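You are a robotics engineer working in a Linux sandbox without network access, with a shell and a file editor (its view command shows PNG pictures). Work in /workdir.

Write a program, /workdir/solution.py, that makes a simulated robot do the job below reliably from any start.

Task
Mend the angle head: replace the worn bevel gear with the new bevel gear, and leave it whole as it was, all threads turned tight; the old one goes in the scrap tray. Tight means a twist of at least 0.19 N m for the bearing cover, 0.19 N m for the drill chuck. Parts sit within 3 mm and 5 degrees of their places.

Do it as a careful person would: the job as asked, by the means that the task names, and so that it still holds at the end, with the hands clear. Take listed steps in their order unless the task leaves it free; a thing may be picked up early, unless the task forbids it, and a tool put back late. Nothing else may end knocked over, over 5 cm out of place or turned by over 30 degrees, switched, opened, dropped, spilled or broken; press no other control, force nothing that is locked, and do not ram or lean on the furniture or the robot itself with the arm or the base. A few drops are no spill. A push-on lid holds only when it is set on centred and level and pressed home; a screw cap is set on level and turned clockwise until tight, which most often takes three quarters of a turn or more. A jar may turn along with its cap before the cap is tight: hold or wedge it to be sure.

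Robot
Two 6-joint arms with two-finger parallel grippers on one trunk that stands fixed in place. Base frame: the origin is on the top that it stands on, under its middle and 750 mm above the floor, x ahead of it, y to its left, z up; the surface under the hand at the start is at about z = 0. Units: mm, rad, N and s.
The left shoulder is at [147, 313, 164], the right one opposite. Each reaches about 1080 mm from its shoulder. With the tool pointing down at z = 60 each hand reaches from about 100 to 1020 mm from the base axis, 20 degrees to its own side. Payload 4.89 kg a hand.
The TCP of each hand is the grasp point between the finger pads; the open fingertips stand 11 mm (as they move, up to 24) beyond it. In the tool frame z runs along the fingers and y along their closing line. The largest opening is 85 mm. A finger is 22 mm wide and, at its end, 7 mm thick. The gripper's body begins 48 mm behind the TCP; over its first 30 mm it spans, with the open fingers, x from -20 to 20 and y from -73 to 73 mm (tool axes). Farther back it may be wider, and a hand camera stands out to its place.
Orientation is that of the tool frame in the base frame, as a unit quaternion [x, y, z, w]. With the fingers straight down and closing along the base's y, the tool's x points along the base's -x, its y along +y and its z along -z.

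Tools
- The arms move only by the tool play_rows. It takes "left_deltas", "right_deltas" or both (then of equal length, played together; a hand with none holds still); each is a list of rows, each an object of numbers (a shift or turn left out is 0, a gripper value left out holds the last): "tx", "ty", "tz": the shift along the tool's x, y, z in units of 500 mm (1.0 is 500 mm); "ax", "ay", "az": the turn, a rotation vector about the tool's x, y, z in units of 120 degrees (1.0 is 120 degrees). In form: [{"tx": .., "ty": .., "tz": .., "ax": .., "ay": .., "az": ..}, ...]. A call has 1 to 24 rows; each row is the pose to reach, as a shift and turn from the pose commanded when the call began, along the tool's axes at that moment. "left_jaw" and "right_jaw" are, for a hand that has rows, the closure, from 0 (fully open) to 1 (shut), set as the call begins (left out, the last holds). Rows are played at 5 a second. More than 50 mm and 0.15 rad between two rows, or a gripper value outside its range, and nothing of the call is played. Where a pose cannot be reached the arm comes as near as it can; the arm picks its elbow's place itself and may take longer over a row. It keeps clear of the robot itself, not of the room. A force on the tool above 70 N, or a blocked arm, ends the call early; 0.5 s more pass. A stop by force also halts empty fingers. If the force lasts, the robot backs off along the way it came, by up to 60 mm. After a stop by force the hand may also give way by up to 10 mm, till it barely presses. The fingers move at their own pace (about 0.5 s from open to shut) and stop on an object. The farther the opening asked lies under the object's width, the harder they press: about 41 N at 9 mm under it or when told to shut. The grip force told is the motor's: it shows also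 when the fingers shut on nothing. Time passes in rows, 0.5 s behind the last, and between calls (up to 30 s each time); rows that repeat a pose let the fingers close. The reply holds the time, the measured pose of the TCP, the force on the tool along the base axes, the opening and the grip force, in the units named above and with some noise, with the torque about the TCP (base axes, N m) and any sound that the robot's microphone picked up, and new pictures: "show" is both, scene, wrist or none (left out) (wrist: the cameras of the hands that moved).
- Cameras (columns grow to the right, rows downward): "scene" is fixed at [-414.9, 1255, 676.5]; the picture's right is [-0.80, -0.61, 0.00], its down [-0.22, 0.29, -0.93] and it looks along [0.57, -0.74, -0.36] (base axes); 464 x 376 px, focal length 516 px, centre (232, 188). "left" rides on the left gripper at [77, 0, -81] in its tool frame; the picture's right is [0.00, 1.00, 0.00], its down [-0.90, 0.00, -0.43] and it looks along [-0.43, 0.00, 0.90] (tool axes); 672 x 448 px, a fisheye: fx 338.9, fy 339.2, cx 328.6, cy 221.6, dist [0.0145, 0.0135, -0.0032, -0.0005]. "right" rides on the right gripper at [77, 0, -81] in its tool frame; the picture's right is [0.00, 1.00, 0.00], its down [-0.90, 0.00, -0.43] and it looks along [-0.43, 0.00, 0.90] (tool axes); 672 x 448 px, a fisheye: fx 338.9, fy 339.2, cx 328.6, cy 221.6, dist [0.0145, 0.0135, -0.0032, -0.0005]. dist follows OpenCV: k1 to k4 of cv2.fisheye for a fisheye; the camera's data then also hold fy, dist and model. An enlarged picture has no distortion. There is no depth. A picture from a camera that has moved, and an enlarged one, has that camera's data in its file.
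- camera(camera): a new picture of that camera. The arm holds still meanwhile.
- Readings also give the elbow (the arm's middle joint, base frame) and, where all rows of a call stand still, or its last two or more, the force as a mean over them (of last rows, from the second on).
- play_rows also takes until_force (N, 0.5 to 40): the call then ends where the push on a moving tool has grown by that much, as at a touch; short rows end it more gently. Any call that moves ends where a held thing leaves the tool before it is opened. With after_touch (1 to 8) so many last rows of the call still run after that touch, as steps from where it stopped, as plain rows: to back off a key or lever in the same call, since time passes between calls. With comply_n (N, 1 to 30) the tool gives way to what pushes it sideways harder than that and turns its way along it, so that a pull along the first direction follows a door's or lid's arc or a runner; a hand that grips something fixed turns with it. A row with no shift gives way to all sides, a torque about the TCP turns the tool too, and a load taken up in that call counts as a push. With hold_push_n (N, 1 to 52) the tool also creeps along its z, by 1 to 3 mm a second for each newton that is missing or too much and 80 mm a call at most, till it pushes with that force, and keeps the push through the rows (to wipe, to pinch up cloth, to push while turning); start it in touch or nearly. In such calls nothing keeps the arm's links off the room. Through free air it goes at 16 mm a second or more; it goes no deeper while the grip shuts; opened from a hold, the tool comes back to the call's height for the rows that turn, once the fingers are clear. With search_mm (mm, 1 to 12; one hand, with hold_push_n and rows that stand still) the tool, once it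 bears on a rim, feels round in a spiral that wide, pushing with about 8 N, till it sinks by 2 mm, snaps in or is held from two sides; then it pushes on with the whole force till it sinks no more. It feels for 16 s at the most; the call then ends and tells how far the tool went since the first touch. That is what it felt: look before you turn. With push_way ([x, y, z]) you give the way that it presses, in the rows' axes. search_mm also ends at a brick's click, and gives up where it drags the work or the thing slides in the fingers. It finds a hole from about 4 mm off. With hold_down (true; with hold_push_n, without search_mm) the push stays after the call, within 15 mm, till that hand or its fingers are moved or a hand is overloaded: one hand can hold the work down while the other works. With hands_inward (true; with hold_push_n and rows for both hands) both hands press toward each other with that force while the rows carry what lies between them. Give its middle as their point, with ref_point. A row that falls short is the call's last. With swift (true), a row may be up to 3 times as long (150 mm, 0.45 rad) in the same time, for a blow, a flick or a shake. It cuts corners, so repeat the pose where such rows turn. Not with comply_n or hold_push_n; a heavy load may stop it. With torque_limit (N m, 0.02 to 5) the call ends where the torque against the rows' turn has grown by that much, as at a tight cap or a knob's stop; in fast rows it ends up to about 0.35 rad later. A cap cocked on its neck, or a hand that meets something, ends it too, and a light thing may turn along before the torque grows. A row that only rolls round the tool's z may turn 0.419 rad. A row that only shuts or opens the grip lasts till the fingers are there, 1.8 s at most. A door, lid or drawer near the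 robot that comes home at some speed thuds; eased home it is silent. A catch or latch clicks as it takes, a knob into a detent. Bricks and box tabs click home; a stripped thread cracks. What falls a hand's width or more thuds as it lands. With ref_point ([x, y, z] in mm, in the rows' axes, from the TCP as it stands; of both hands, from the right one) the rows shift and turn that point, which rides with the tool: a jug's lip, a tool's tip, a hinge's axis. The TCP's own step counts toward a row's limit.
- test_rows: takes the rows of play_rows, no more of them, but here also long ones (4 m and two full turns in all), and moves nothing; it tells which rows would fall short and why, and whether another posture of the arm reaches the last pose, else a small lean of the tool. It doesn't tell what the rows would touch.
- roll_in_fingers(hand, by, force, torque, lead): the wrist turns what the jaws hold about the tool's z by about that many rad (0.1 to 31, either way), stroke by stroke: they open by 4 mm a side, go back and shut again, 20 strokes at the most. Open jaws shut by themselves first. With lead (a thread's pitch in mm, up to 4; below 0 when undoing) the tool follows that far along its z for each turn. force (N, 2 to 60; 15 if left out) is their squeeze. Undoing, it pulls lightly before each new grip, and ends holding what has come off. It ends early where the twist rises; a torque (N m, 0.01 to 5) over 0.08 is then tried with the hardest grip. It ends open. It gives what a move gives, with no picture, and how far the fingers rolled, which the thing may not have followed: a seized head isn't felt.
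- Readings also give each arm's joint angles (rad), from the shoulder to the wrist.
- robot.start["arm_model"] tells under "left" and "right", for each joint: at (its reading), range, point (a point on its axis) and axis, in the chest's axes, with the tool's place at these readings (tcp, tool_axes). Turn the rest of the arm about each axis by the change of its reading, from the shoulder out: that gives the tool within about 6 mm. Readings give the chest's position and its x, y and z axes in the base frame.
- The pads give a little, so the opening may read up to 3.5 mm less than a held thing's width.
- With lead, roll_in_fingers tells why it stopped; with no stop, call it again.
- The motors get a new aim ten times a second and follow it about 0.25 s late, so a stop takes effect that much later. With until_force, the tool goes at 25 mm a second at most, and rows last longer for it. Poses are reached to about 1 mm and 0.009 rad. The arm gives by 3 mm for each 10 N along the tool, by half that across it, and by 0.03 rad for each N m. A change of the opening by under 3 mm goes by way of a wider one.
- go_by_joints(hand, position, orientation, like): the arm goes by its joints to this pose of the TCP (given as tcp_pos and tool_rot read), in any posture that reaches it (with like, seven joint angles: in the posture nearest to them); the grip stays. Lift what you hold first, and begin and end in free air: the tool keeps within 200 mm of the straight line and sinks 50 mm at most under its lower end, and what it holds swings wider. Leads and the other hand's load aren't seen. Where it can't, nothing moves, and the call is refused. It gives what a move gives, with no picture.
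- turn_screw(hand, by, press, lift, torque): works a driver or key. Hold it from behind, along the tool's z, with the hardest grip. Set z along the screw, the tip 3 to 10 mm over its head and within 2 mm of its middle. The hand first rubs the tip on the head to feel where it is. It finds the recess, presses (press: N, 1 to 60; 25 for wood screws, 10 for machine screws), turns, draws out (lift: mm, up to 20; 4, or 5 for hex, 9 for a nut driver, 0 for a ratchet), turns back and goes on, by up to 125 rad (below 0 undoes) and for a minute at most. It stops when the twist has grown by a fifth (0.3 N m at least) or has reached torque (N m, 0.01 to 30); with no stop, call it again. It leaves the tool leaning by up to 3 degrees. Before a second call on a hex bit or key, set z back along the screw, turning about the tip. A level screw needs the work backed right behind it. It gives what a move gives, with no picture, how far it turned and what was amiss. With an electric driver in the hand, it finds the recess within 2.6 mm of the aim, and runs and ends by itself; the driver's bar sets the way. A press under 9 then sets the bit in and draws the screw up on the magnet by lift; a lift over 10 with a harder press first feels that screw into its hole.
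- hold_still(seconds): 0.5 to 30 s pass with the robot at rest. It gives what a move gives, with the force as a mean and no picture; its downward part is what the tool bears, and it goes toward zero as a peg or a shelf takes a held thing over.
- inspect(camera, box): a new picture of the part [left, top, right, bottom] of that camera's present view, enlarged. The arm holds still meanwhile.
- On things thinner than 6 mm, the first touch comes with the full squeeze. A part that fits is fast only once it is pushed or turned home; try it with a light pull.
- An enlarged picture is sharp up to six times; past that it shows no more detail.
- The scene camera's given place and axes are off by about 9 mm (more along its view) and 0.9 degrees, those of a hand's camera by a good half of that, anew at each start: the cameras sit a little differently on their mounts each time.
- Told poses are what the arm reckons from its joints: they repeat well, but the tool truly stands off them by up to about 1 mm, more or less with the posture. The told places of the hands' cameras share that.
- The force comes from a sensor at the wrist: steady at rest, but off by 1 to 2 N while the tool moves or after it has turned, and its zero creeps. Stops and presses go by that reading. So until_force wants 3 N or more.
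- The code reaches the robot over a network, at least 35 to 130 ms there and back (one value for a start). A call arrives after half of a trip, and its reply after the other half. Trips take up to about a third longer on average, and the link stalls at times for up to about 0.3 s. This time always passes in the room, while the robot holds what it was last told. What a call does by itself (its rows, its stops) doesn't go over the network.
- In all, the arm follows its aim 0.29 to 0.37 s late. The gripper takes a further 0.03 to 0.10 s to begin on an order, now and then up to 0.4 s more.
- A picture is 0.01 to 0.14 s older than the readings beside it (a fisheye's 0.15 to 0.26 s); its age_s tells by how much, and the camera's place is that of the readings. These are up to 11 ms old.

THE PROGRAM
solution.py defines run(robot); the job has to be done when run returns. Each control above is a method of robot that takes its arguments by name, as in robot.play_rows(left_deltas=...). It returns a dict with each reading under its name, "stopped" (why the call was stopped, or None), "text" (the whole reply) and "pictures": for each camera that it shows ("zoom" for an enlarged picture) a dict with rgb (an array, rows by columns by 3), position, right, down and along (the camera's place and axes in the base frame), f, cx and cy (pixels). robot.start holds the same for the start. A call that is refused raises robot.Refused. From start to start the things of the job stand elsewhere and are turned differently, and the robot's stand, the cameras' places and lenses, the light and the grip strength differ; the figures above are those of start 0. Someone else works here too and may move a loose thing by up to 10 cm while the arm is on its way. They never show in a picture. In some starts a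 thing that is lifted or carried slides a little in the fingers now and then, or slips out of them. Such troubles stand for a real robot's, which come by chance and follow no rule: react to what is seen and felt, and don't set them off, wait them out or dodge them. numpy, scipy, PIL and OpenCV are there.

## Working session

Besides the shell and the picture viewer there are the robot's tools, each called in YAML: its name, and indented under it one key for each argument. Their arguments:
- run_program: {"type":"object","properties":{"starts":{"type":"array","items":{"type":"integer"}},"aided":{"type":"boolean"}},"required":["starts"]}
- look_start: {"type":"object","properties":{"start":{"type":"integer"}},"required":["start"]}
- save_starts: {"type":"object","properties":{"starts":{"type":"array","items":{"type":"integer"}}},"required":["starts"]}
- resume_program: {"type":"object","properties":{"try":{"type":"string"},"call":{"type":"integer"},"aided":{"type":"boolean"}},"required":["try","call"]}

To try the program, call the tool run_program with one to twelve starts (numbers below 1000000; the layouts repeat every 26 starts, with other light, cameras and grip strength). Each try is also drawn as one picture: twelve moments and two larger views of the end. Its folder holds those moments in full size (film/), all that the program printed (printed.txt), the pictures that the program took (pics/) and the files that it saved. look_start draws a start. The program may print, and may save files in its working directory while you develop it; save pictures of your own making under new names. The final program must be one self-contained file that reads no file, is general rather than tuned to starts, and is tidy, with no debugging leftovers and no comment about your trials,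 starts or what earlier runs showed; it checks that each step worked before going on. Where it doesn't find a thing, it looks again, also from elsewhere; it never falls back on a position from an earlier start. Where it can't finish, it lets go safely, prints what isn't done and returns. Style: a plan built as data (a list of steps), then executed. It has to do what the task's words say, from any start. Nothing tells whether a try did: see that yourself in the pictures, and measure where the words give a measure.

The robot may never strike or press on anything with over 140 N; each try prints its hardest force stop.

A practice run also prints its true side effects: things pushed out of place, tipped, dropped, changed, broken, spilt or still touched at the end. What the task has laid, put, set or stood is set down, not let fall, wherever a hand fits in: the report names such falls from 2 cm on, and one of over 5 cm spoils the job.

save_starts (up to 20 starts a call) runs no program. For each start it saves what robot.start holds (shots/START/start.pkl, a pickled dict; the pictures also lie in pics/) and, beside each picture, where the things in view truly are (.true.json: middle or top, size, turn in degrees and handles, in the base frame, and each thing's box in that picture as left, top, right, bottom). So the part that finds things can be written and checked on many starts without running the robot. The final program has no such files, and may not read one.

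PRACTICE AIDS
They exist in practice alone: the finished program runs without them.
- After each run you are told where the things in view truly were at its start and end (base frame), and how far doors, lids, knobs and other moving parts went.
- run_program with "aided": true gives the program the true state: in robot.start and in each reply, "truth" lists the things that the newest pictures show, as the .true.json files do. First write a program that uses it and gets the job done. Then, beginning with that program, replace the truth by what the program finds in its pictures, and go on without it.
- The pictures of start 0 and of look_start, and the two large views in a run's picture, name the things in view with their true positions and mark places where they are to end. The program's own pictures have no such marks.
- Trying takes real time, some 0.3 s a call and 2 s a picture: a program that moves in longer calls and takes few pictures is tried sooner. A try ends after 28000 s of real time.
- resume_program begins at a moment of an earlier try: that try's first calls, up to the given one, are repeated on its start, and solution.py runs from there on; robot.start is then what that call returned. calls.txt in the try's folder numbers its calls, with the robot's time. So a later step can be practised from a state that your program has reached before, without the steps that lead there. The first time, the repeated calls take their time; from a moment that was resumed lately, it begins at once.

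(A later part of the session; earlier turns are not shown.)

View /workdir/view/all_scene.png

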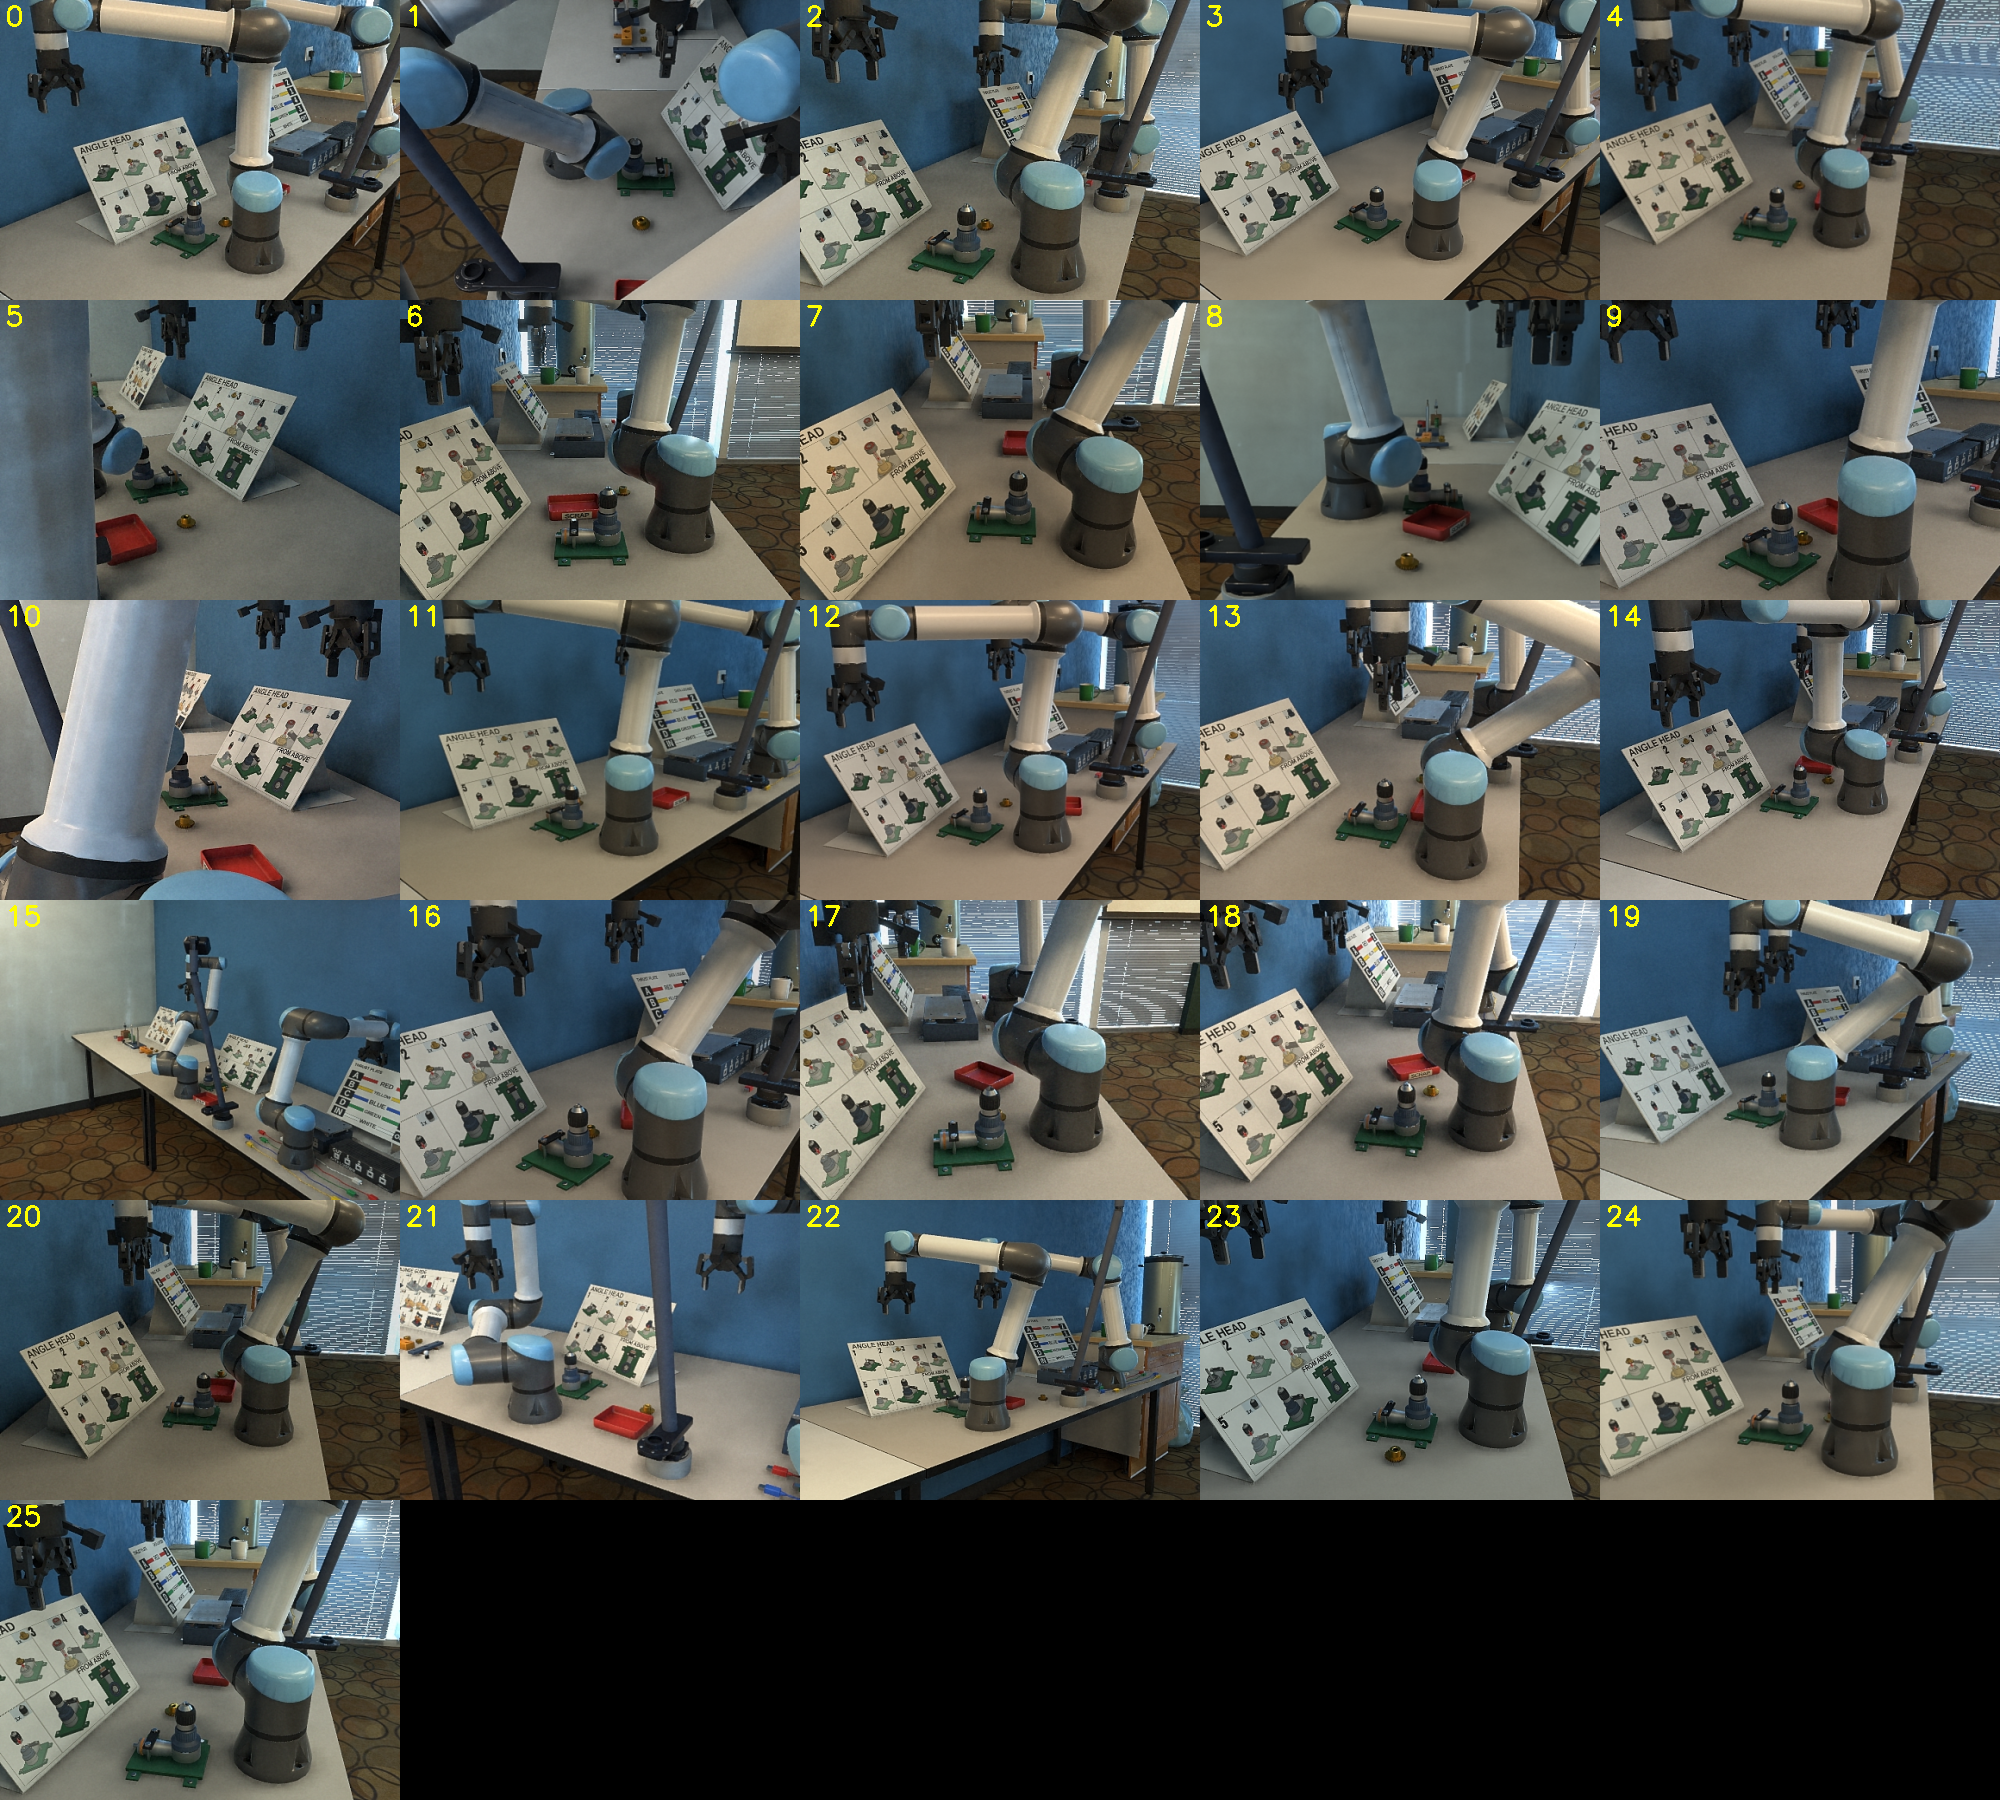

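View /workdir/view/all_left.png

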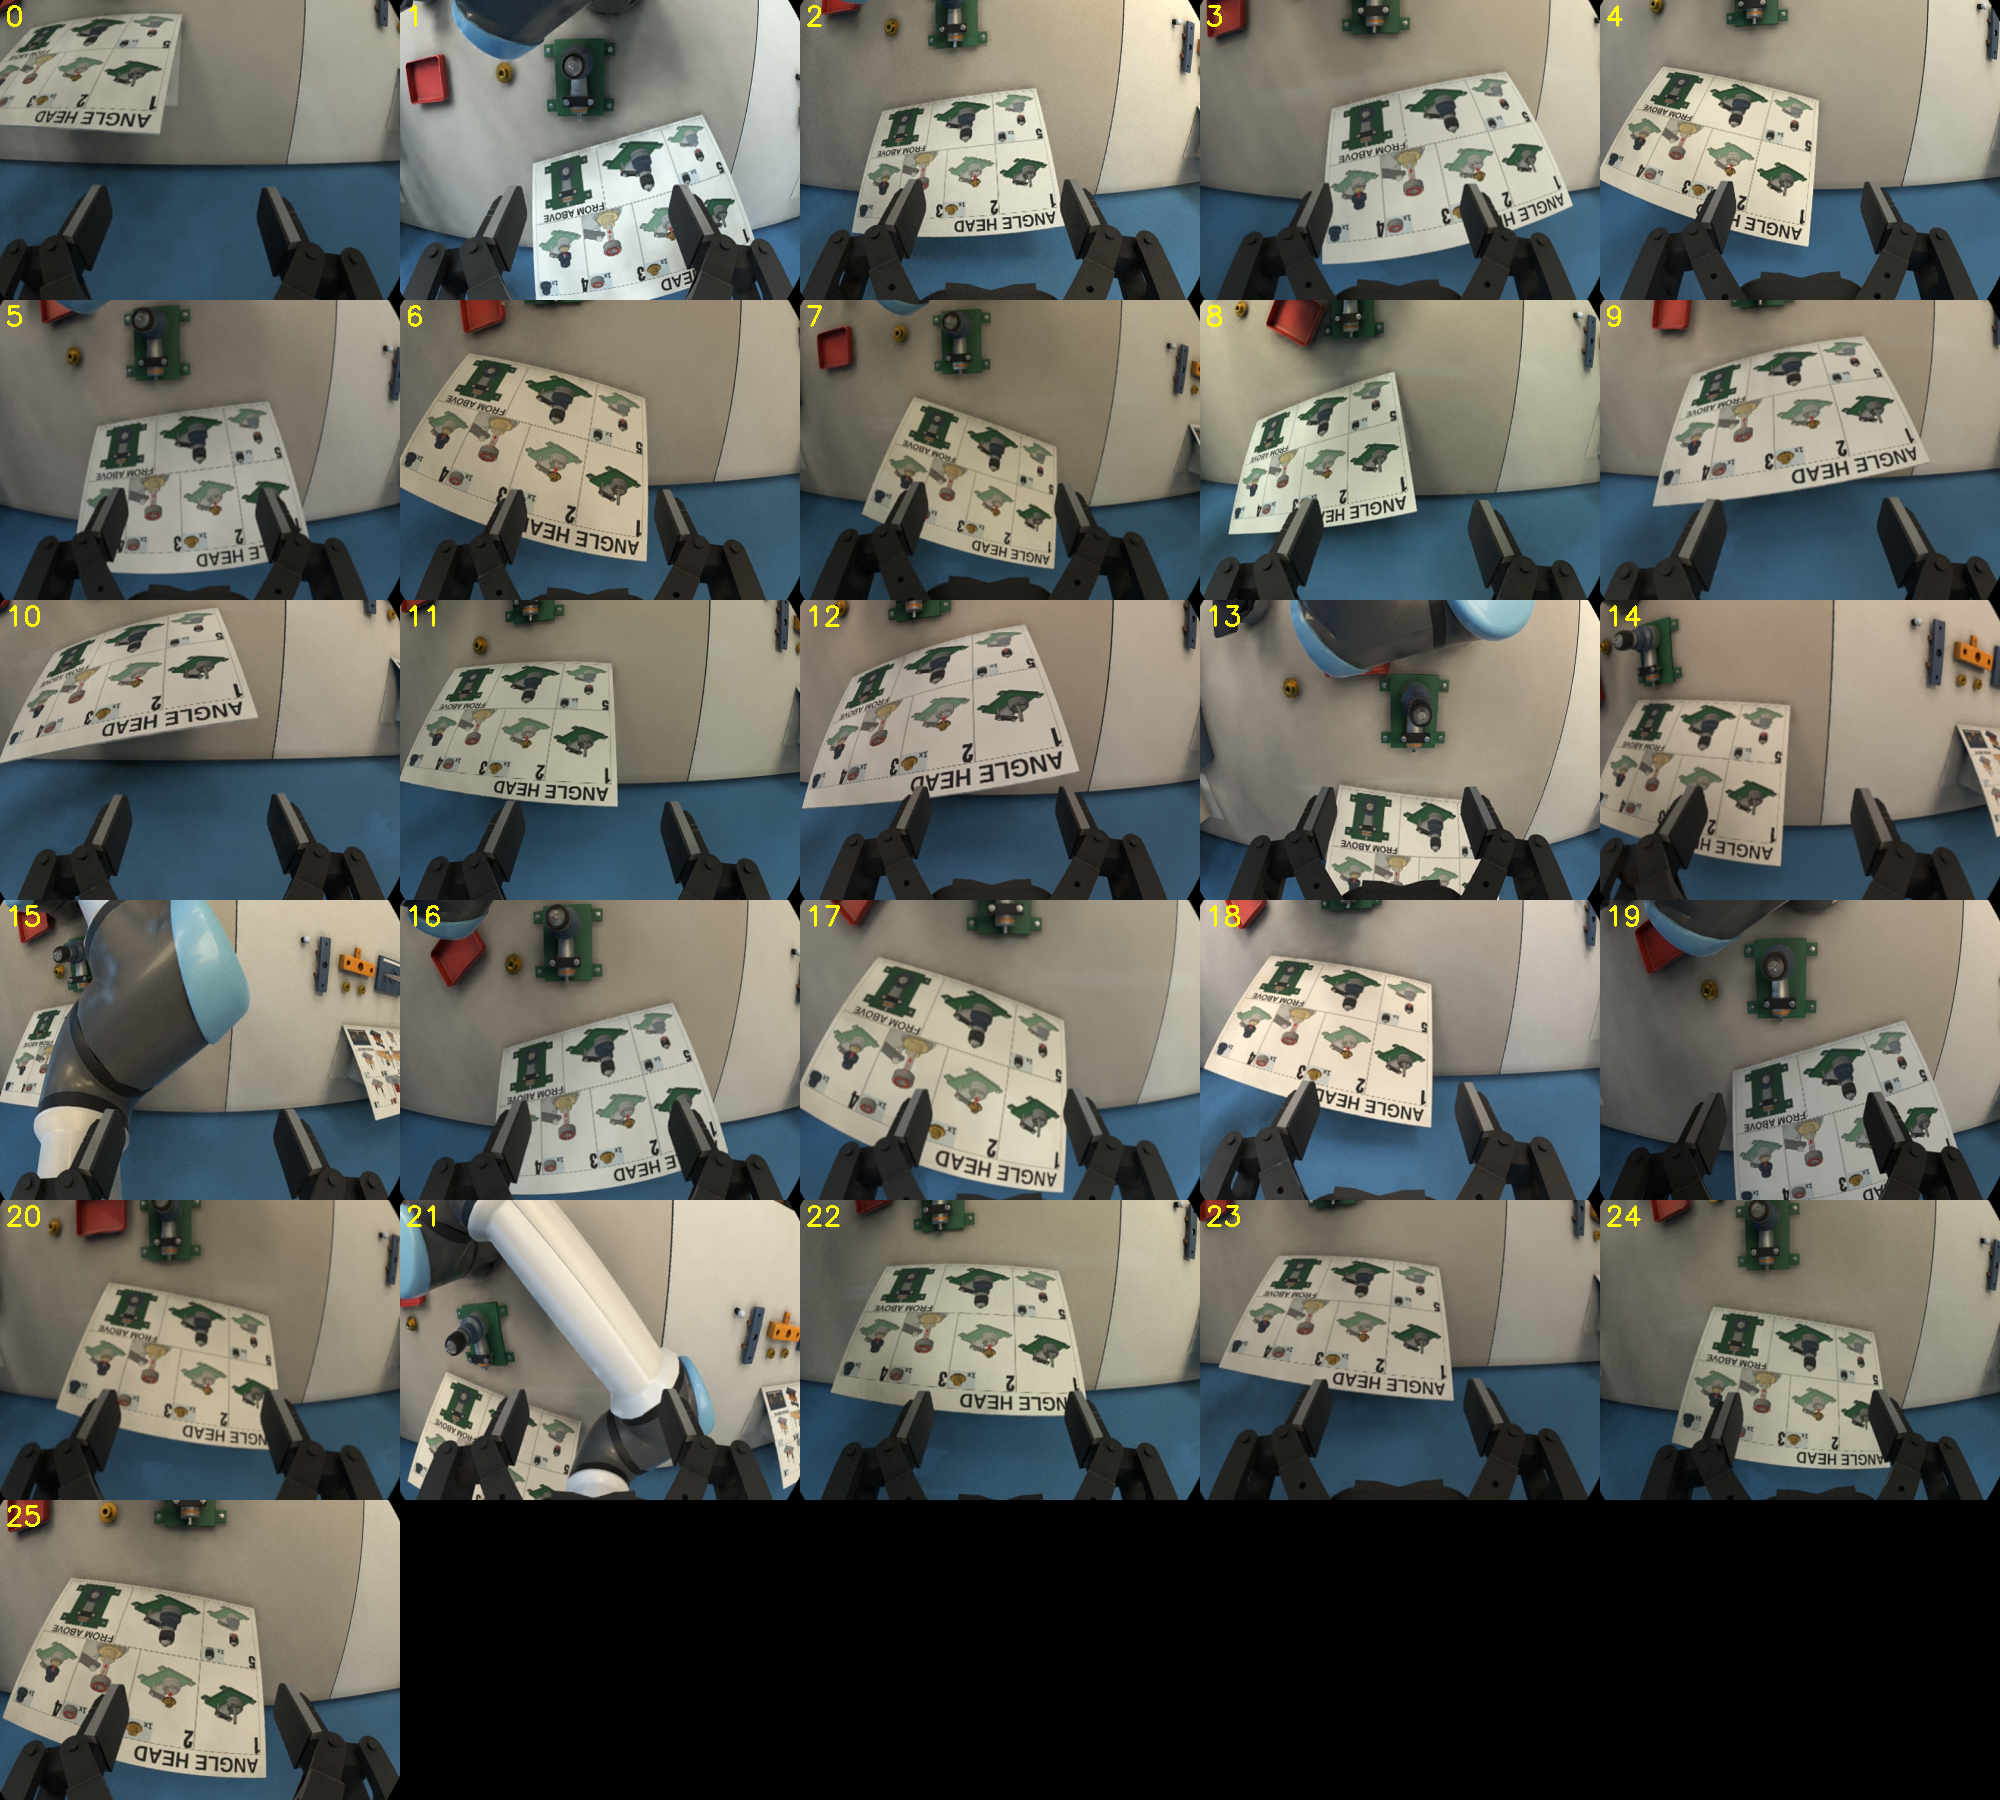

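View /workdir/view/all_right.png

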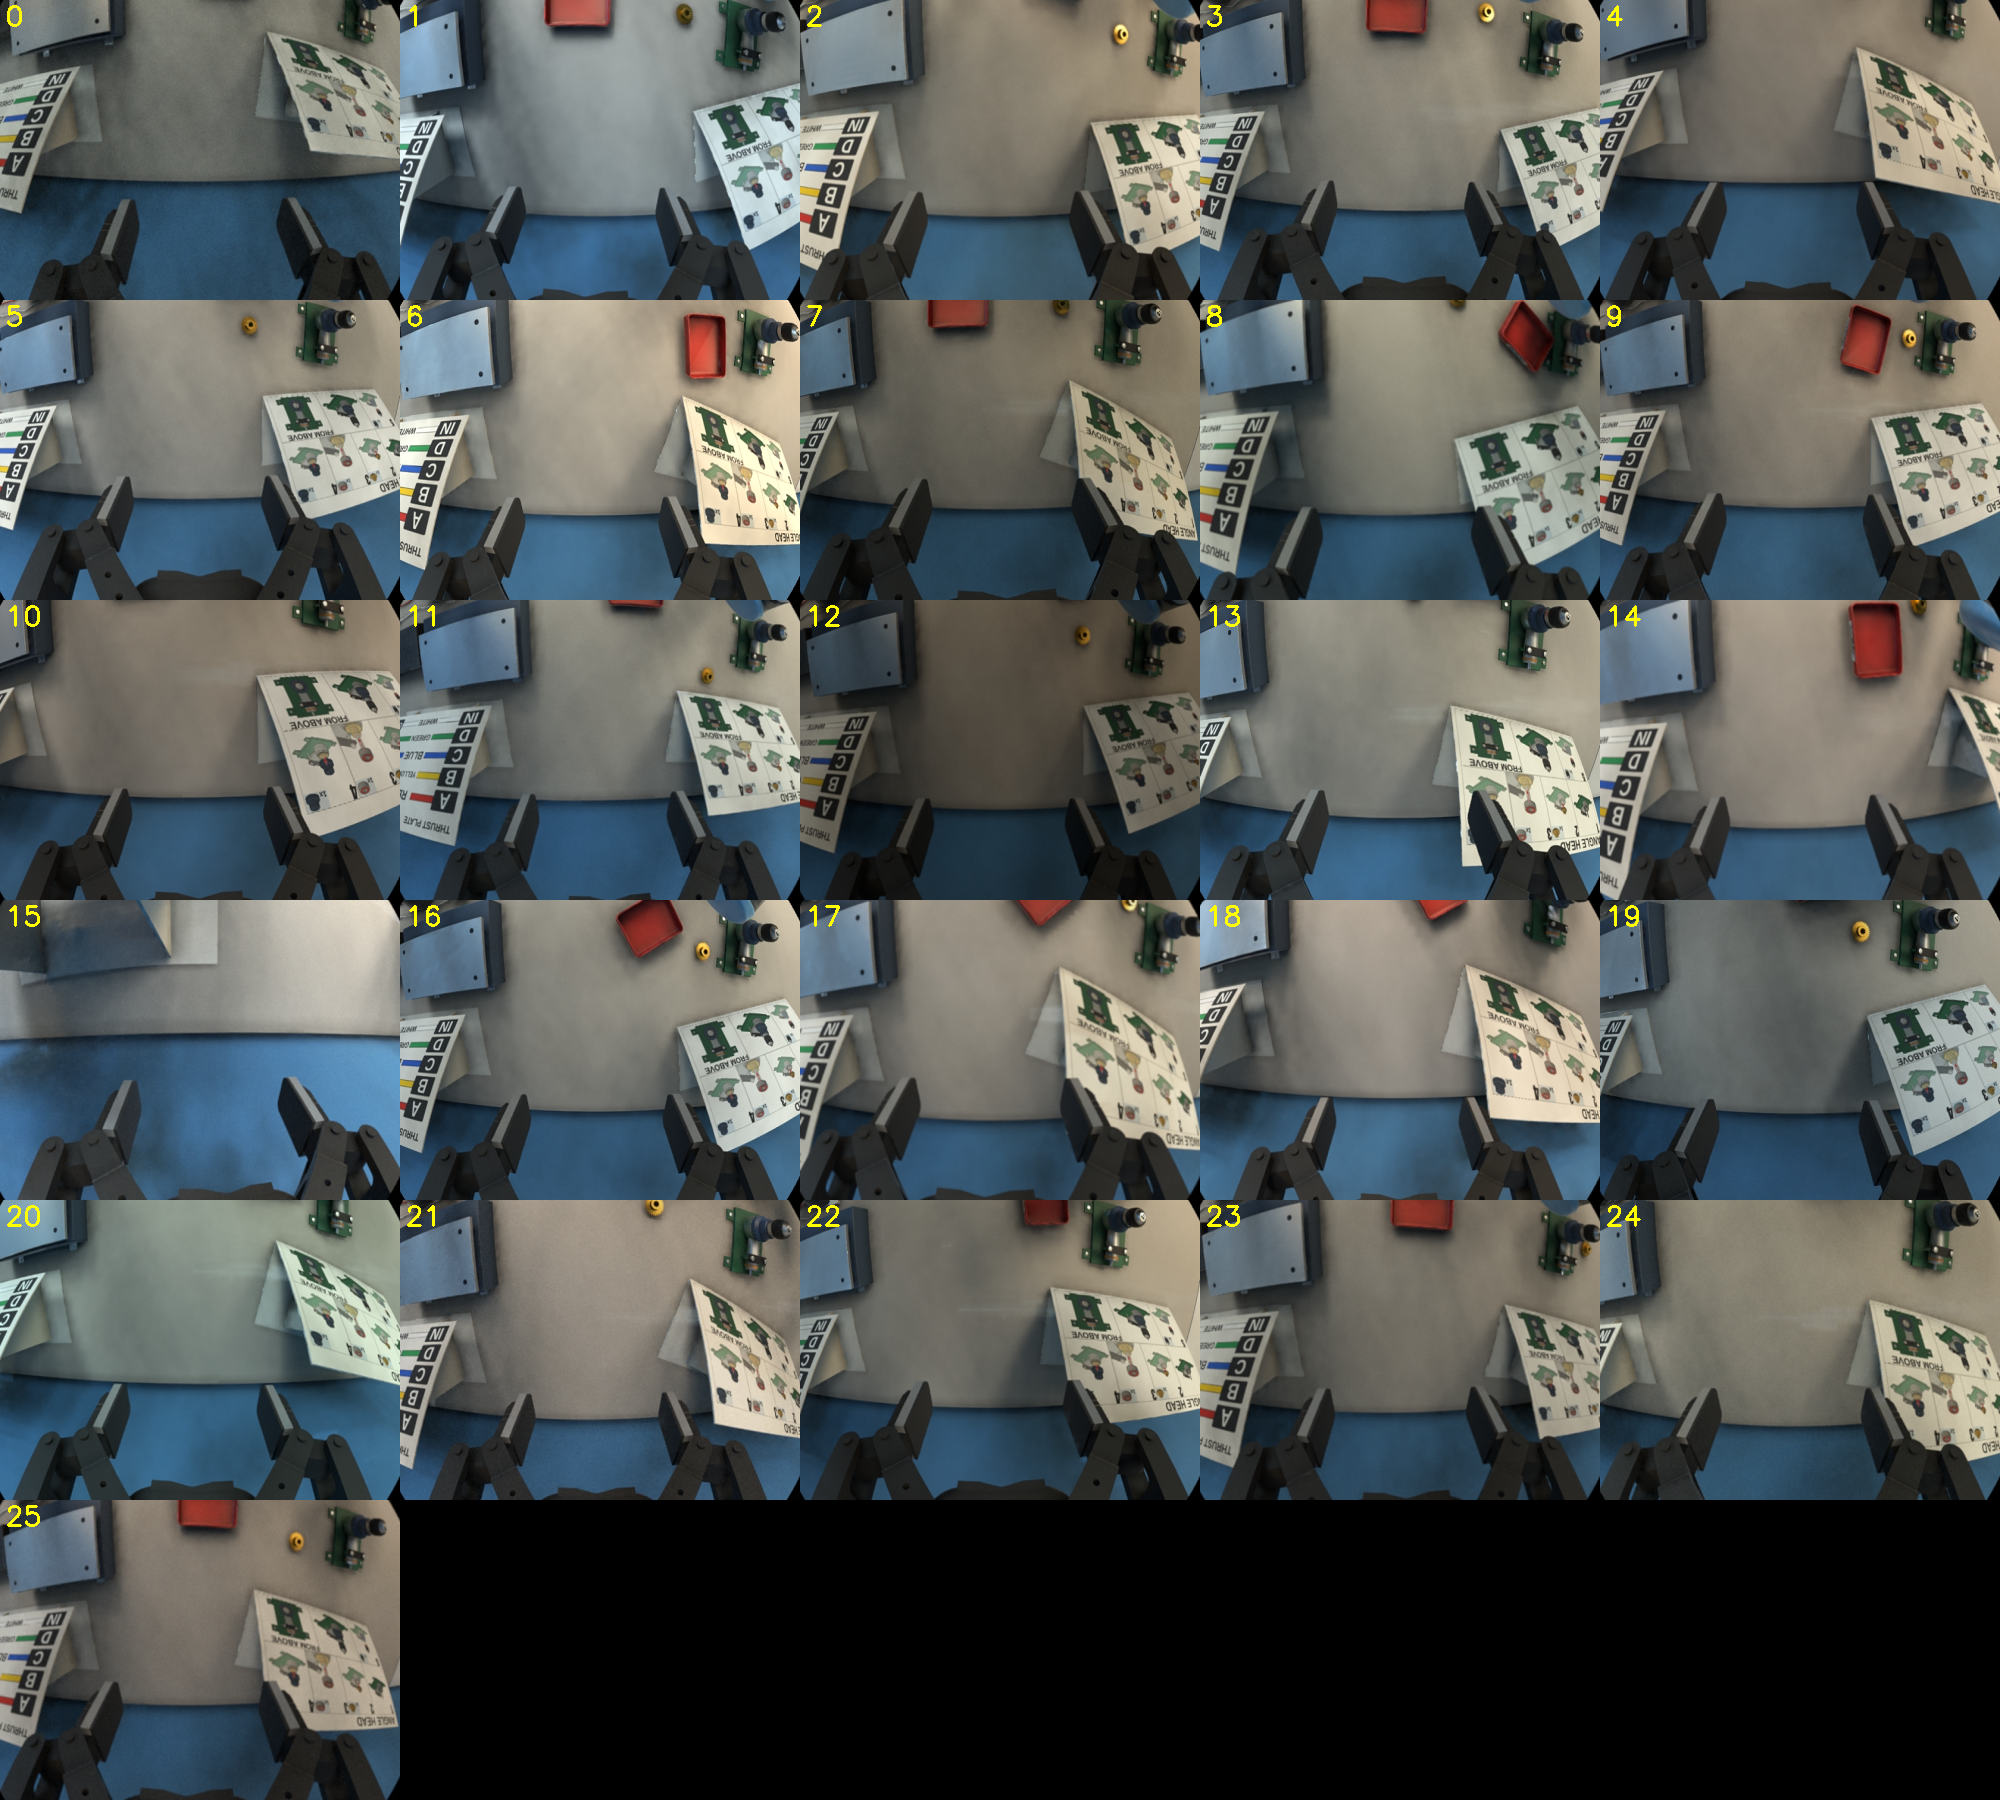

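```bash
cd /workdir; cat > solution.py <<'E'
import numpy as np, json
def run(robot):
    print(json.dumps(robot.start.get('truth'), indent=0)[:6000])
    print([m for m in dir(robot) if not m.startswith('_')])
    for box in ([0,120,190,370],[110,240,240,370],[0,130,100,250],[60,120,170,240],[0,230,100,350],[70,200,190,320]):
        r=robot.inspect(camera='scene', box=box)
        print(r['text'], {k:v for k,v in r['pictures']['zoom'].items() if k!='rgb'}, r['pictures']['zoom']['rgb'].shape)
    for box in ([80,120,470,370],[80,210,270,350],[250,210,460,350],[130,125,430,240]):
        r=robot.inspect(camera='left', box=box)
        print(r['text'], {k:v for k,v in r['pictures']['zoom'].items() if k!='rgb'}, r['pictures']['zoom']['rgb'].shape)
E
python3 - <<'E'
import pickle, numpy as np
for s in range(26):
    d=pickle.load(open(f'shots/{s}/start.pkl','rb'))
    p=d['pictures']['left']
    from scipy.spatial.transform import Rotation as R
    Rt=R.from_quat(d['left_tool_rot']).as_matrix()
    print(s,d['left_joint angles'],d['right_joint angles'], np.round(Rt.T@(p['position']-np.array(d['left_tcp_pos'])),1), np.round(Rt.T@p['along'],3),p['f'],p['cx'],p['cy'])
E
```

```text
0 [-0.679, -0.014, 0.0, 1.45, 1.436, 1.573, -0.677] [0.586, 0.243, 0.0, 1.136, 1.381, 1.571, 0.585] [ 76.6   0.9 -81.3] [-0.431  0.001  0.902] 338.9 328.6 221.6
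1 [-0.552, -0.81, 0.0, 2.047, 1.236, 1.571, -0.552] [0.66, 0.065, 0.0, 1.48, 1.546, 1.571, 0.658] [ 77.7   0.9 -81.2] [-0.432  0.001  0.902] 338.9 328.6 221.6
2 [-0.742, -0.346, 0.0, 1.682, 1.335, 1.571, -0.742] [0.66, 0.065, 0.0, 1.45, 1.517, 1.571, 0.66] [ 75.2  -0.1 -81.1] [-0.43   0.     0.903] 338.9 328.6 221.6
3 [-0.583, -0.326, 0.0, 1.813, 1.487, 1.571, -0.583] [0.766, 0.204, 0.0, 1.239, 1.443, 1.571, 0.766] [ 77.3  -1.4 -81.4] [-0.431  0.001  0.902] 338.9 328.6 221.6
4 [-0.649, -0.22, 0.0, 1.66, 1.442, 1.571, -0.649] [0.639, 0.3, 0.0, 1.103, 1.405, 1.571, 0.639] [ 75.7  -0.5 -80.7] [-0.431  0.001  0.902] 338.9 328.6 221.6
5 [-0.557, -0.569, 0.0, 1.934, 1.365, 1.571, -0.557] [0.686, 0.117, 0.0, 1.248, 1.365, 1.571, 0.686] [ 78.   -0.5 -81.1] [-0.43  -0.001  0.903] 338.9 328.6 221.6
6 [-0.557, -0.155, 0.0, 1.705, 1.55, 1.571, -0.557] [0.703, 0.12, 0.0, 1.377, 1.497, 1.573, 0.702] [ 76.4  -0.7 -81.2] [-0.43  -0.     0.903] 338.9 328.6 221.6
7 [-0.56, -0.524, 0.0, 1.735, 1.211, 1.571, -0.559] [0.738, 0.168, 0.0, 1.281, 1.449, 1.571, 0.738] [ 77.   -0.9 -81.1] [-0.43  -0.001  0.903] 338.9 328.6 221.6
8 [-0.719, -0.269, 0.0, 1.618, 1.349, 1.573, -0.719] [0.656, 0.065, 0.0, 1.415, 1.477, 1.571, 0.654] [ 77.8  -0.8 -81.3] [-0.43   0.     0.903] 338.9 328.6 221.6
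9 [-0.574, -0.15, 0.0, 1.566, 1.415, 1.569, -0.574] [0.77, 0.218, 0.0, 1.154, 1.37, 1.571, 0.77] [ 76.8  -0.8 -81.2] [-0.429  0.002  0.903] 338.9 328.6 221.6
10 [-0.579, 0.007, 0.0, 1.443, 1.452, 1.573, -0.579] [0.679, 0.337, 0.0, 1.187, 1.522, 1.571, 0.679] [ 76.    0.1 -81.2] [-0.432  0.002  0.902] 338.9 328.6 221.6
11 [-0.724, -0.143, 0.0, 1.548, 1.407, 1.571, -0.726] [0.667, 0.094, 0.0, 1.267, 1.361, 1.571, 0.667] [ 76.4   1.4 -81.1] [-0.43  -0.     0.903] 338.9 328.6 221.6
12 [-0.749, -0.122, 0.0, 1.698, 1.574, 1.569, -0.749] [0.717, 0.15, 0.0, 1.251, 1.403, 1.569, 0.719] [ 77.7  -0.7 -81.2] [-0.429 -0.001  0.903] 338.9 328.6 221.6
13 [-0.271, -0.927, 0.0, 2.114, 1.187, 1.571, -0.271] [0.738, 0.162, 0.0, 1.353, 1.515, 1.571, 0.738] [ 74.9   0.9 -79.5] [-0.431 -0.002  0.902] 338.9 328.6 221.6
14 [-1.243, 0.009, 0.0, 1.489, 1.497, 1.571, -1.243] [0.737, 0.161, 0.0, 1.456, 1.616, 1.571, 0.737] [ 78.1  -0.3 -81. ] [-0.431  0.001  0.902] 338.9 328.6 221.6
15 [2.482, -1.084, 0.0, 0.695, -0.389, 1.571, 2.482] [0.007, 0.255, 0.0, 1.473, 1.728, 1.569, 0.007] [ 78.1   0.3 -81. ] [-0.43   0.001  0.903] 338.9 328.6 221.6
16 [-0.792, -0.527, 0.0, 1.923, 1.398, 1.571, -0.792] [0.763, 0.204, 0.0, 1.204, 1.407, 1.569, 0.764] [ 76.2  -1.5 -81.3] [-0.429 -0.002  0.903] 338.9 328.6 221.6
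17 [-0.445, -0.368, 0.0, 1.932, 1.564, 1.571, -0.445] [0.737, 0.161, 0.0, 1.408, 1.571, 1.567, 0.742] [ 75.7   0.5 -81.1] [-0.431 -0.001  0.903] 338.9 328.6 221.6
18 [-0.627, -0.157, 0.0, 1.571, 1.414, 1.571, -0.627] [0.688, 0.349, 0.0, 1.136, 1.487, 1.571, 0.688] [ 78.1  -0.2 -81.3] [-0.431  0.001  0.902] 338.9 328.6 221.6
19 [-0.513, -0.801, 0.0, 2.087, 1.286, 1.571, -0.513] [0.742, 0.173, 0.0, 1.283, 1.456, 1.571, 0.744] [ 77.6   0.3 -81.3] [-0.431 -0.001  0.902] 338.9 328.6 221.6
20 [-0.424, -0.461, 0.0, 1.738, 1.281, 1.571, -0.424] [0.576, 0.22, 0.0, 1.222, 1.442, 1.571, 0.576] [ 76.5  -1.2 -81.2] [-0.43  -0.002  0.903] 338.9 328.6 221.6
21 [2.457, -1.513, 0.0, 1.716, 0.204, 1.571, 2.459] [0.693, 0.106, 0.0, 1.429, 1.536, 1.569, 0.691] [ 75.9  -0.7 -80.9] [-0.432 -0.     0.902] 338.9 328.6 221.6
22 [-0.513, -0.286, 0.0, 1.709, 1.422, 1.571, -0.513] [0.759, 0.201, 0.0, 1.206, 1.407, 1.571, 0.759] [ 78.   -0.7 -81. ] [-0.431 -0.001  0.902] 338.9 328.6 221.6
23 [-0.686, -0.075, 0.0, 1.466, 1.393, 1.573, -0.689] [0.674, 0.084, 0.0, 1.407, 1.492, 1.571, 0.674] [ 77.8  -0.4 -81. ] [-0.43  -0.001  0.903] 338.9 328.6 221.6
24 [-0.478, -0.51, 0.0, 1.838, 1.326, 1.571, -0.478] [0.74, 0.162, 0.0, 1.429, 1.592, 1.571, 0.74] [ 78.   -0.3 -81.2] [-0.43  -0.001  0.903] 338.9 328.6 221.6
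25 [-0.499, -0.321, 0.0, 1.84, 1.518, 1.571, -0.499] [0.712, 0.14, 0.0, 1.272, 1.412, 1.571, 0.712] [ 77.   -0.8 -81.4] [-0.431 -0.001  0.902] 338.9 328.6 221.6
```

run_program:
  starts: [2]
  aided: true

```text
start 2: the program ran to its end; ended at 1 s after 10 calls; force stops 0; side effects: none; picture: runs/004_start2/film.png
truly, at the start (base frame, mm): new bevel gear middle [264.0, 291.0, 12.0], turned 176.0 degrees; bearing cover middle [222.0, 460.0, 66.0], turned -90.0 degrees; drill chuck middle [222.0, 460.0, 116.0], turned -90.0 degrees; head scrap top [144.0, 135.0, 4.0], turned -98.0 degrees; leaflet middle [536.0, 453.0, 133.0], turned -84.0 degrees
truly, at the end (base frame, mm): new bevel gear middle [264.0, 291.0, 12.0], turned 176.0 degrees; bearing cover middle [222.0, 460.0, 66.0], turned -90.0 degrees; drill chuck middle [222.0, 460.0, 116.0], turned -90.0 degrees; head scrap top [144.0, 135.0, 4.0], turned -98.0 degrees; leaflet middle [536.0, 453.0, 133.0], turned -84.0 degrees
003, -0.8761, -0.2688]), 'f': 1287.1, 'cx': 396.9, 'cy': -150.4, 'age_s': 0.074} (376, 464, 3)
3.13 times; it has an f, cx and cy of its own {'position': array([-127.2, 1072.8,  440.5]), 'right': array([-0.9096, -0.4156,  0.    ]), 'down': array([-0.1117,  0.2445, -0.9632]), 'along': array([ 0.4003, -0.8761, -0.2688]), 'f': 1394.3, 'cx': 726.9, 'cy': 181.7, 'age_s': 0.067} (376, 464, 3)
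3.13 times; it has an f, cx and cy of its own {'position': array([-127.2, 1072.8,  440.5]), 'right': array([-0.9096, -0.4156,  0.    ]), 'down': array([-0.1117,  0.2445, -0.9632]), 'along': array([ 0.4003, -0.8761, -0.2688]), 'f': 1394.3, 'cx': 598.6, 'cy': 213.1, 'age_s': 0.081} (376, 464, 3)
3.13 times; it has an f, cx and cy of its own {'position': array([-127.2, 1072.8,  440.5]), 'right': array([-0.9096, -0.4156,  0.    ]), 'down': array([-0.1117,  0.2445, -0.9632]), 'along': array([ 0.4003, -0.8761, -0.2688]), 'f': 1394.3, 'cx': 726.9, 'cy': -131.6, 'age_s': 0.084} (376, 464, 3)
3.13 times; it has an f, cx and cy of its own {'position': array([-127.2, 1072.8,  440.5]), 'right': array([-0.9096, -0.4156,  0.    ]), 'down': array([-0.1117,  0.2445, -0.9632]), 'along': array([ 0.4003, -0.8761, -0.2688]), 'f': 1394.3, 'cx': 551.6, 'cy': -37.6, 'age_s': 0.087} (376, 464, 3)
1.38 times; it has an f, cx and cy of its own {'position': array([323.7, 549. , 494.1]), 'right': array([-8.e-04,  1.e+00,  3.e-04]), 'down': array([9.028e-01, 6.000e-04, 4.302e-01]), 'along': array([ 4.302e-01,  6.000e-04, -9.028e-01]), 'f': 469.1, 'cx': 450.1, 'cy': 289.6, 'age_s': 0.246} (672, 672, 3)
2.59 times; it has an f, cx and cy of its own {'position': array([323.7, 549. , 494.1]), 'right': array([-8.e-04,  1.e+00,  4.e-04]), 'down': array([9.028e-01, 6.000e-04, 4.302e-01]), 'along': array([ 4.302e-01,  7.000e-04, -9.028e-01]), 'f': 877.5, 'cx': 825.1, 'cy': 141.2, 'age_s': 0.226} (672, 672, 3)
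2.94 times; it has an f, cx and cy of its own {'position': array([323.7, 549. , 494.1]), 'right': array([-8.e-04,  1.e+00,  4.e-04]), 'down': array([9.028e-01, 6.000e-04, 4.302e-01]), 'along': array([ 4.302e-01,  7.000e-04, -9.028e-01]), 'f': 994.8, 'cx': 246.0, 'cy': 145.9, 'age_s': 0.239} (672, 672, 3)
1.99 times; it has an f, cx and cy of its own {'position': array([323.7, 549. , 494.1]), 'right': array([-8.e-04,  1.e+00,  4.e-04]), 'down': array([9.028e-01, 6.000e-04, 4.302e-01]), 'along': array([ 4.302e-01,  7.000e-04, -9.028e-01]), 'f': 675.7, 'cx': 458.1, 'cy': 426.6, 'age_s': 0.219} (672, 672, 3)
```

```bash
cd /workdir; ls runs/004_start2 runs/004_start2/pics; cat runs/004_start2/calls.txt; head -c 5000 runs/004_start2/printed.txt | tr -d '\n'; python3 - <<'E'
import cv2,glob,numpy as np
f=sorted(glob.glob('/workdir/runs/004_start2/pics/*zoom*.png'))
print(f)
ims=[cv2.imread(x)[::-1,::-1] for x in f[-4:]]
cv2.imwrite('/workdir/view/leaf.png',np.vstack([np.hstack([ims[2],ims[1]]),np.hstack([ims[3],ims[0]])]))
E
```

```text
runs/004_start2:
calls.txt
film
film.png
pics
printed.txt
solution.py

runs/004_start2/pics:
000_left.json
000_left.png
000_right.json
000_right.png
000_scene.json
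000_scene.png
001_zoom.json
001_zoom.png
002_zoom.json
002_zoom.png
003_zoom.json
003_zoom.png
004_zoom.json
004_zoom.png
005_zoom.json
005_zoom.png
006_zoom.json
006_zoom.png
007_zoom.json
007_zoom.png
008_zoom.json
008_zoom.png
009_zoom.json
009_zoom.png
010_zoom.json
010_zoom.png
1 0.1 s inspect
2 0.1 s inspect
3 0.2 s inspect
4 0.3 s inspect
5 0.3 s inspect
6 0.4 s inspect
7 0.5 s inspect
8 0.6 s inspect
9 0.7 s inspect
10 0.7 s inspect
[{"name": "new bevel gear","centre": [264.0,291.0,12.0],"size": [41.0,41.0,23.0],"yaw": 176.0,"tilt": 0,"foot_top_z": [0.0,23.0]},{"name": "bearing cover","centre": [222.0,460.0,66.0],"size": [56.0,56.0,41.0],"yaw": -90.0,"tilt": 0,"foot_top_z": [45.0,86.0]},{"name": "drill chuck","centre": [222.0,460.0,116.0],"size": [37.0,37.0,55.0],"yaw": -90.0,"tilt": 0,"foot_top_z": [89.0,144.0]},{"name": "head scrap","top": [144.0,135.0,4.0],"size": [124.0,94.0],"yaw": -98.0},{"name": "leaflet","centre": [536.0,453.0,133.0],"size": [420.0,193.0,265.0],"yaw": -84.0,"tilt": 0,"foot_top_z": [0.0,265.0]}]['Refused', 'start']1.50 times; it has an f, cx and cy of its own {'position': array([-127.2, 1072.8,  440.5]), 'right': array([-0.9096, -0.4156,  0.    ]), 'down': array([-0.1117,  0.2445, -0.9632]), 'along': array([ 0.4003, -0.8761, -0.2688]), 'f': 669.3, 'cx': 348.9, 'cy': 102.3, 'age_s': 0.061} (376, 464, 3)2.89 times; it has an f, cx and cy of its own {'position': array([-127.2, 1072.8,  440.5]), 'right': array([-0.9096, -0.4156,  0.    ]), 'down': array([-0.1117,  0.2445, -0.9632]), 'along': array([ 0.4003, -0.8761, -0.2688]), 'f': 1287.1, 'cx': 396.9, 'cy': -150.4, 'age_s': 0.074} (376, 464, 3)3.13 times; it has an f, cx and cy of its own {'position': array([-127.2, 1072.8,  440.5]), 'right': array([-0.9096, -0.4156,  0.    ]), 'down': array([-0.1117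,  0.2445, -0.9632]), 'along': array([ 0.4003, -0.8761, -0.2688]), 'f': 1394.3, 'cx': 726.9, 'cy': 181.7, 'age_s': 0.067} (376, 464, 3)3.13 times; it has an f, cx and cy of its own {'position': array([-127.2, 1072.8,  440.5]), 'right': array([-0.9096, -0.4156,  0.    ]), 'down': array([-0.1117,  0.2445, -0.9632]), 'along': array([ 0.4003, -0.8761, -0.2688]), 'f': 1394.3, 'cx': 598.6, 'cy': 213.1, 'age_s': 0.081} (376, 464, 3)3.13 times; it has an f, cx and cy of its own {'position': array([-127.2, 1072.8,  440.5]), 'right': array([-0.9096, -0.4156,  0.    ]), 'down': array([-0.1117,  0.2445, -0.9632]), 'along': array([ 0.4003, -0.8761, -0.2688]), 'f': 1394.3, 'cx': 726.9, 'cy': -131.6, 'age_s': 0.084} (376, 464, 3)3.13 times; it has an f, cx and cy of its own {'position': array([-127.2, 1072.8,  440.5]), 'right': array([-0.9096, -0.4156,  0.    ]), 'down': array([-0.1117,  0.2445, -0.9632]), 'along': array([ 0.4003, -0.8761, -0.2688]), 'f': 1394.3, 'cx': 551.6, 'cy': -37.6, 'age_s': 0.087} (376, 464, 3)1.38 times; it has an f, cx and cy of its own {'position': array([323.7, 549. , 494.1]), 'right': array([-8.e-04,  1.e+00,  3.e-04]), 'down': array([9.028e-01, 6.000e-04, 4.302e-01]), 'along': array([ 4.302e-01,  6.000e-04, -9.028e-01]), 'f': 469.1, 'cx': 450.1, 'cy': 289.6, 'age_s': 0.246} (672, 672, 3)2.59 times; it has an f, cx and cy of its own {'position': array([323.7, 549. , 494.1]), 'right': array([-8.e-04,  1.e+00,  4.e-04]), 'down': array([9.028e-01, 6.000e-04, 4.302e-01]), 'along': array([ 4.302e-01,  7.000e-04, -9.028e-01]), 'f': 877.5, 'cx': 825.1, 'cy': 141.2, 'age_s': 0.226} (672, 672, 3)2.94 times; it has an f, cx and cy of its own {'position': array([323.7, 549. , 494.1]), 'right': array([-8.e-04,  1.e+00,  4.e-04]), 'down': array([9.028e-01, 6.000e-04, 4.302e-01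]), 'along': array([ 4.302e-01,  7.000e-04, -9.028e-01]), 'f': 994.8, 'cx': 246.0, 'cy': 145.9, 'age_s': 0.239} (672, 672, 3)1.99 times; it has an f, cx and cy of its own {'position': array([323.7, 549. , 494.1]), 'right': array([-8.e-04,  1.e+00,  4.e-04]), 'down': array([9.028e-01, 6.000e-04, 4.302e-01]), 'along': array([ 4.302e-01,  7.000e-04, -9.028e-01]), 'f': 675.7, 'cx': 458.1, 'cy': 426.6, 'age_s': 0.219} (672, 672, 3)['/workdir/runs/004_start2/pics/001_zoom.png', '/workdir/runs/004_start2/pics/002_zoom.png', '/workdir/runs/004_start2/pics/003_zoom.png', '/workdir/runs/004_start2/pics/004_zoom.png', '/workdir/runs/004_start2/pics/005_zoom.png', '/workdir/runs/004_start2/pics/006_zoom.png', '/workdir/runs/004_start2/pics/007_zoom.png', '/workdir/runs/004_start2/pics/008_zoom.png', '/workdir/runs/004_start2/pics/009_zoom.png', '/workdir/runs/004_start2/pics/010_zoom.png']
```

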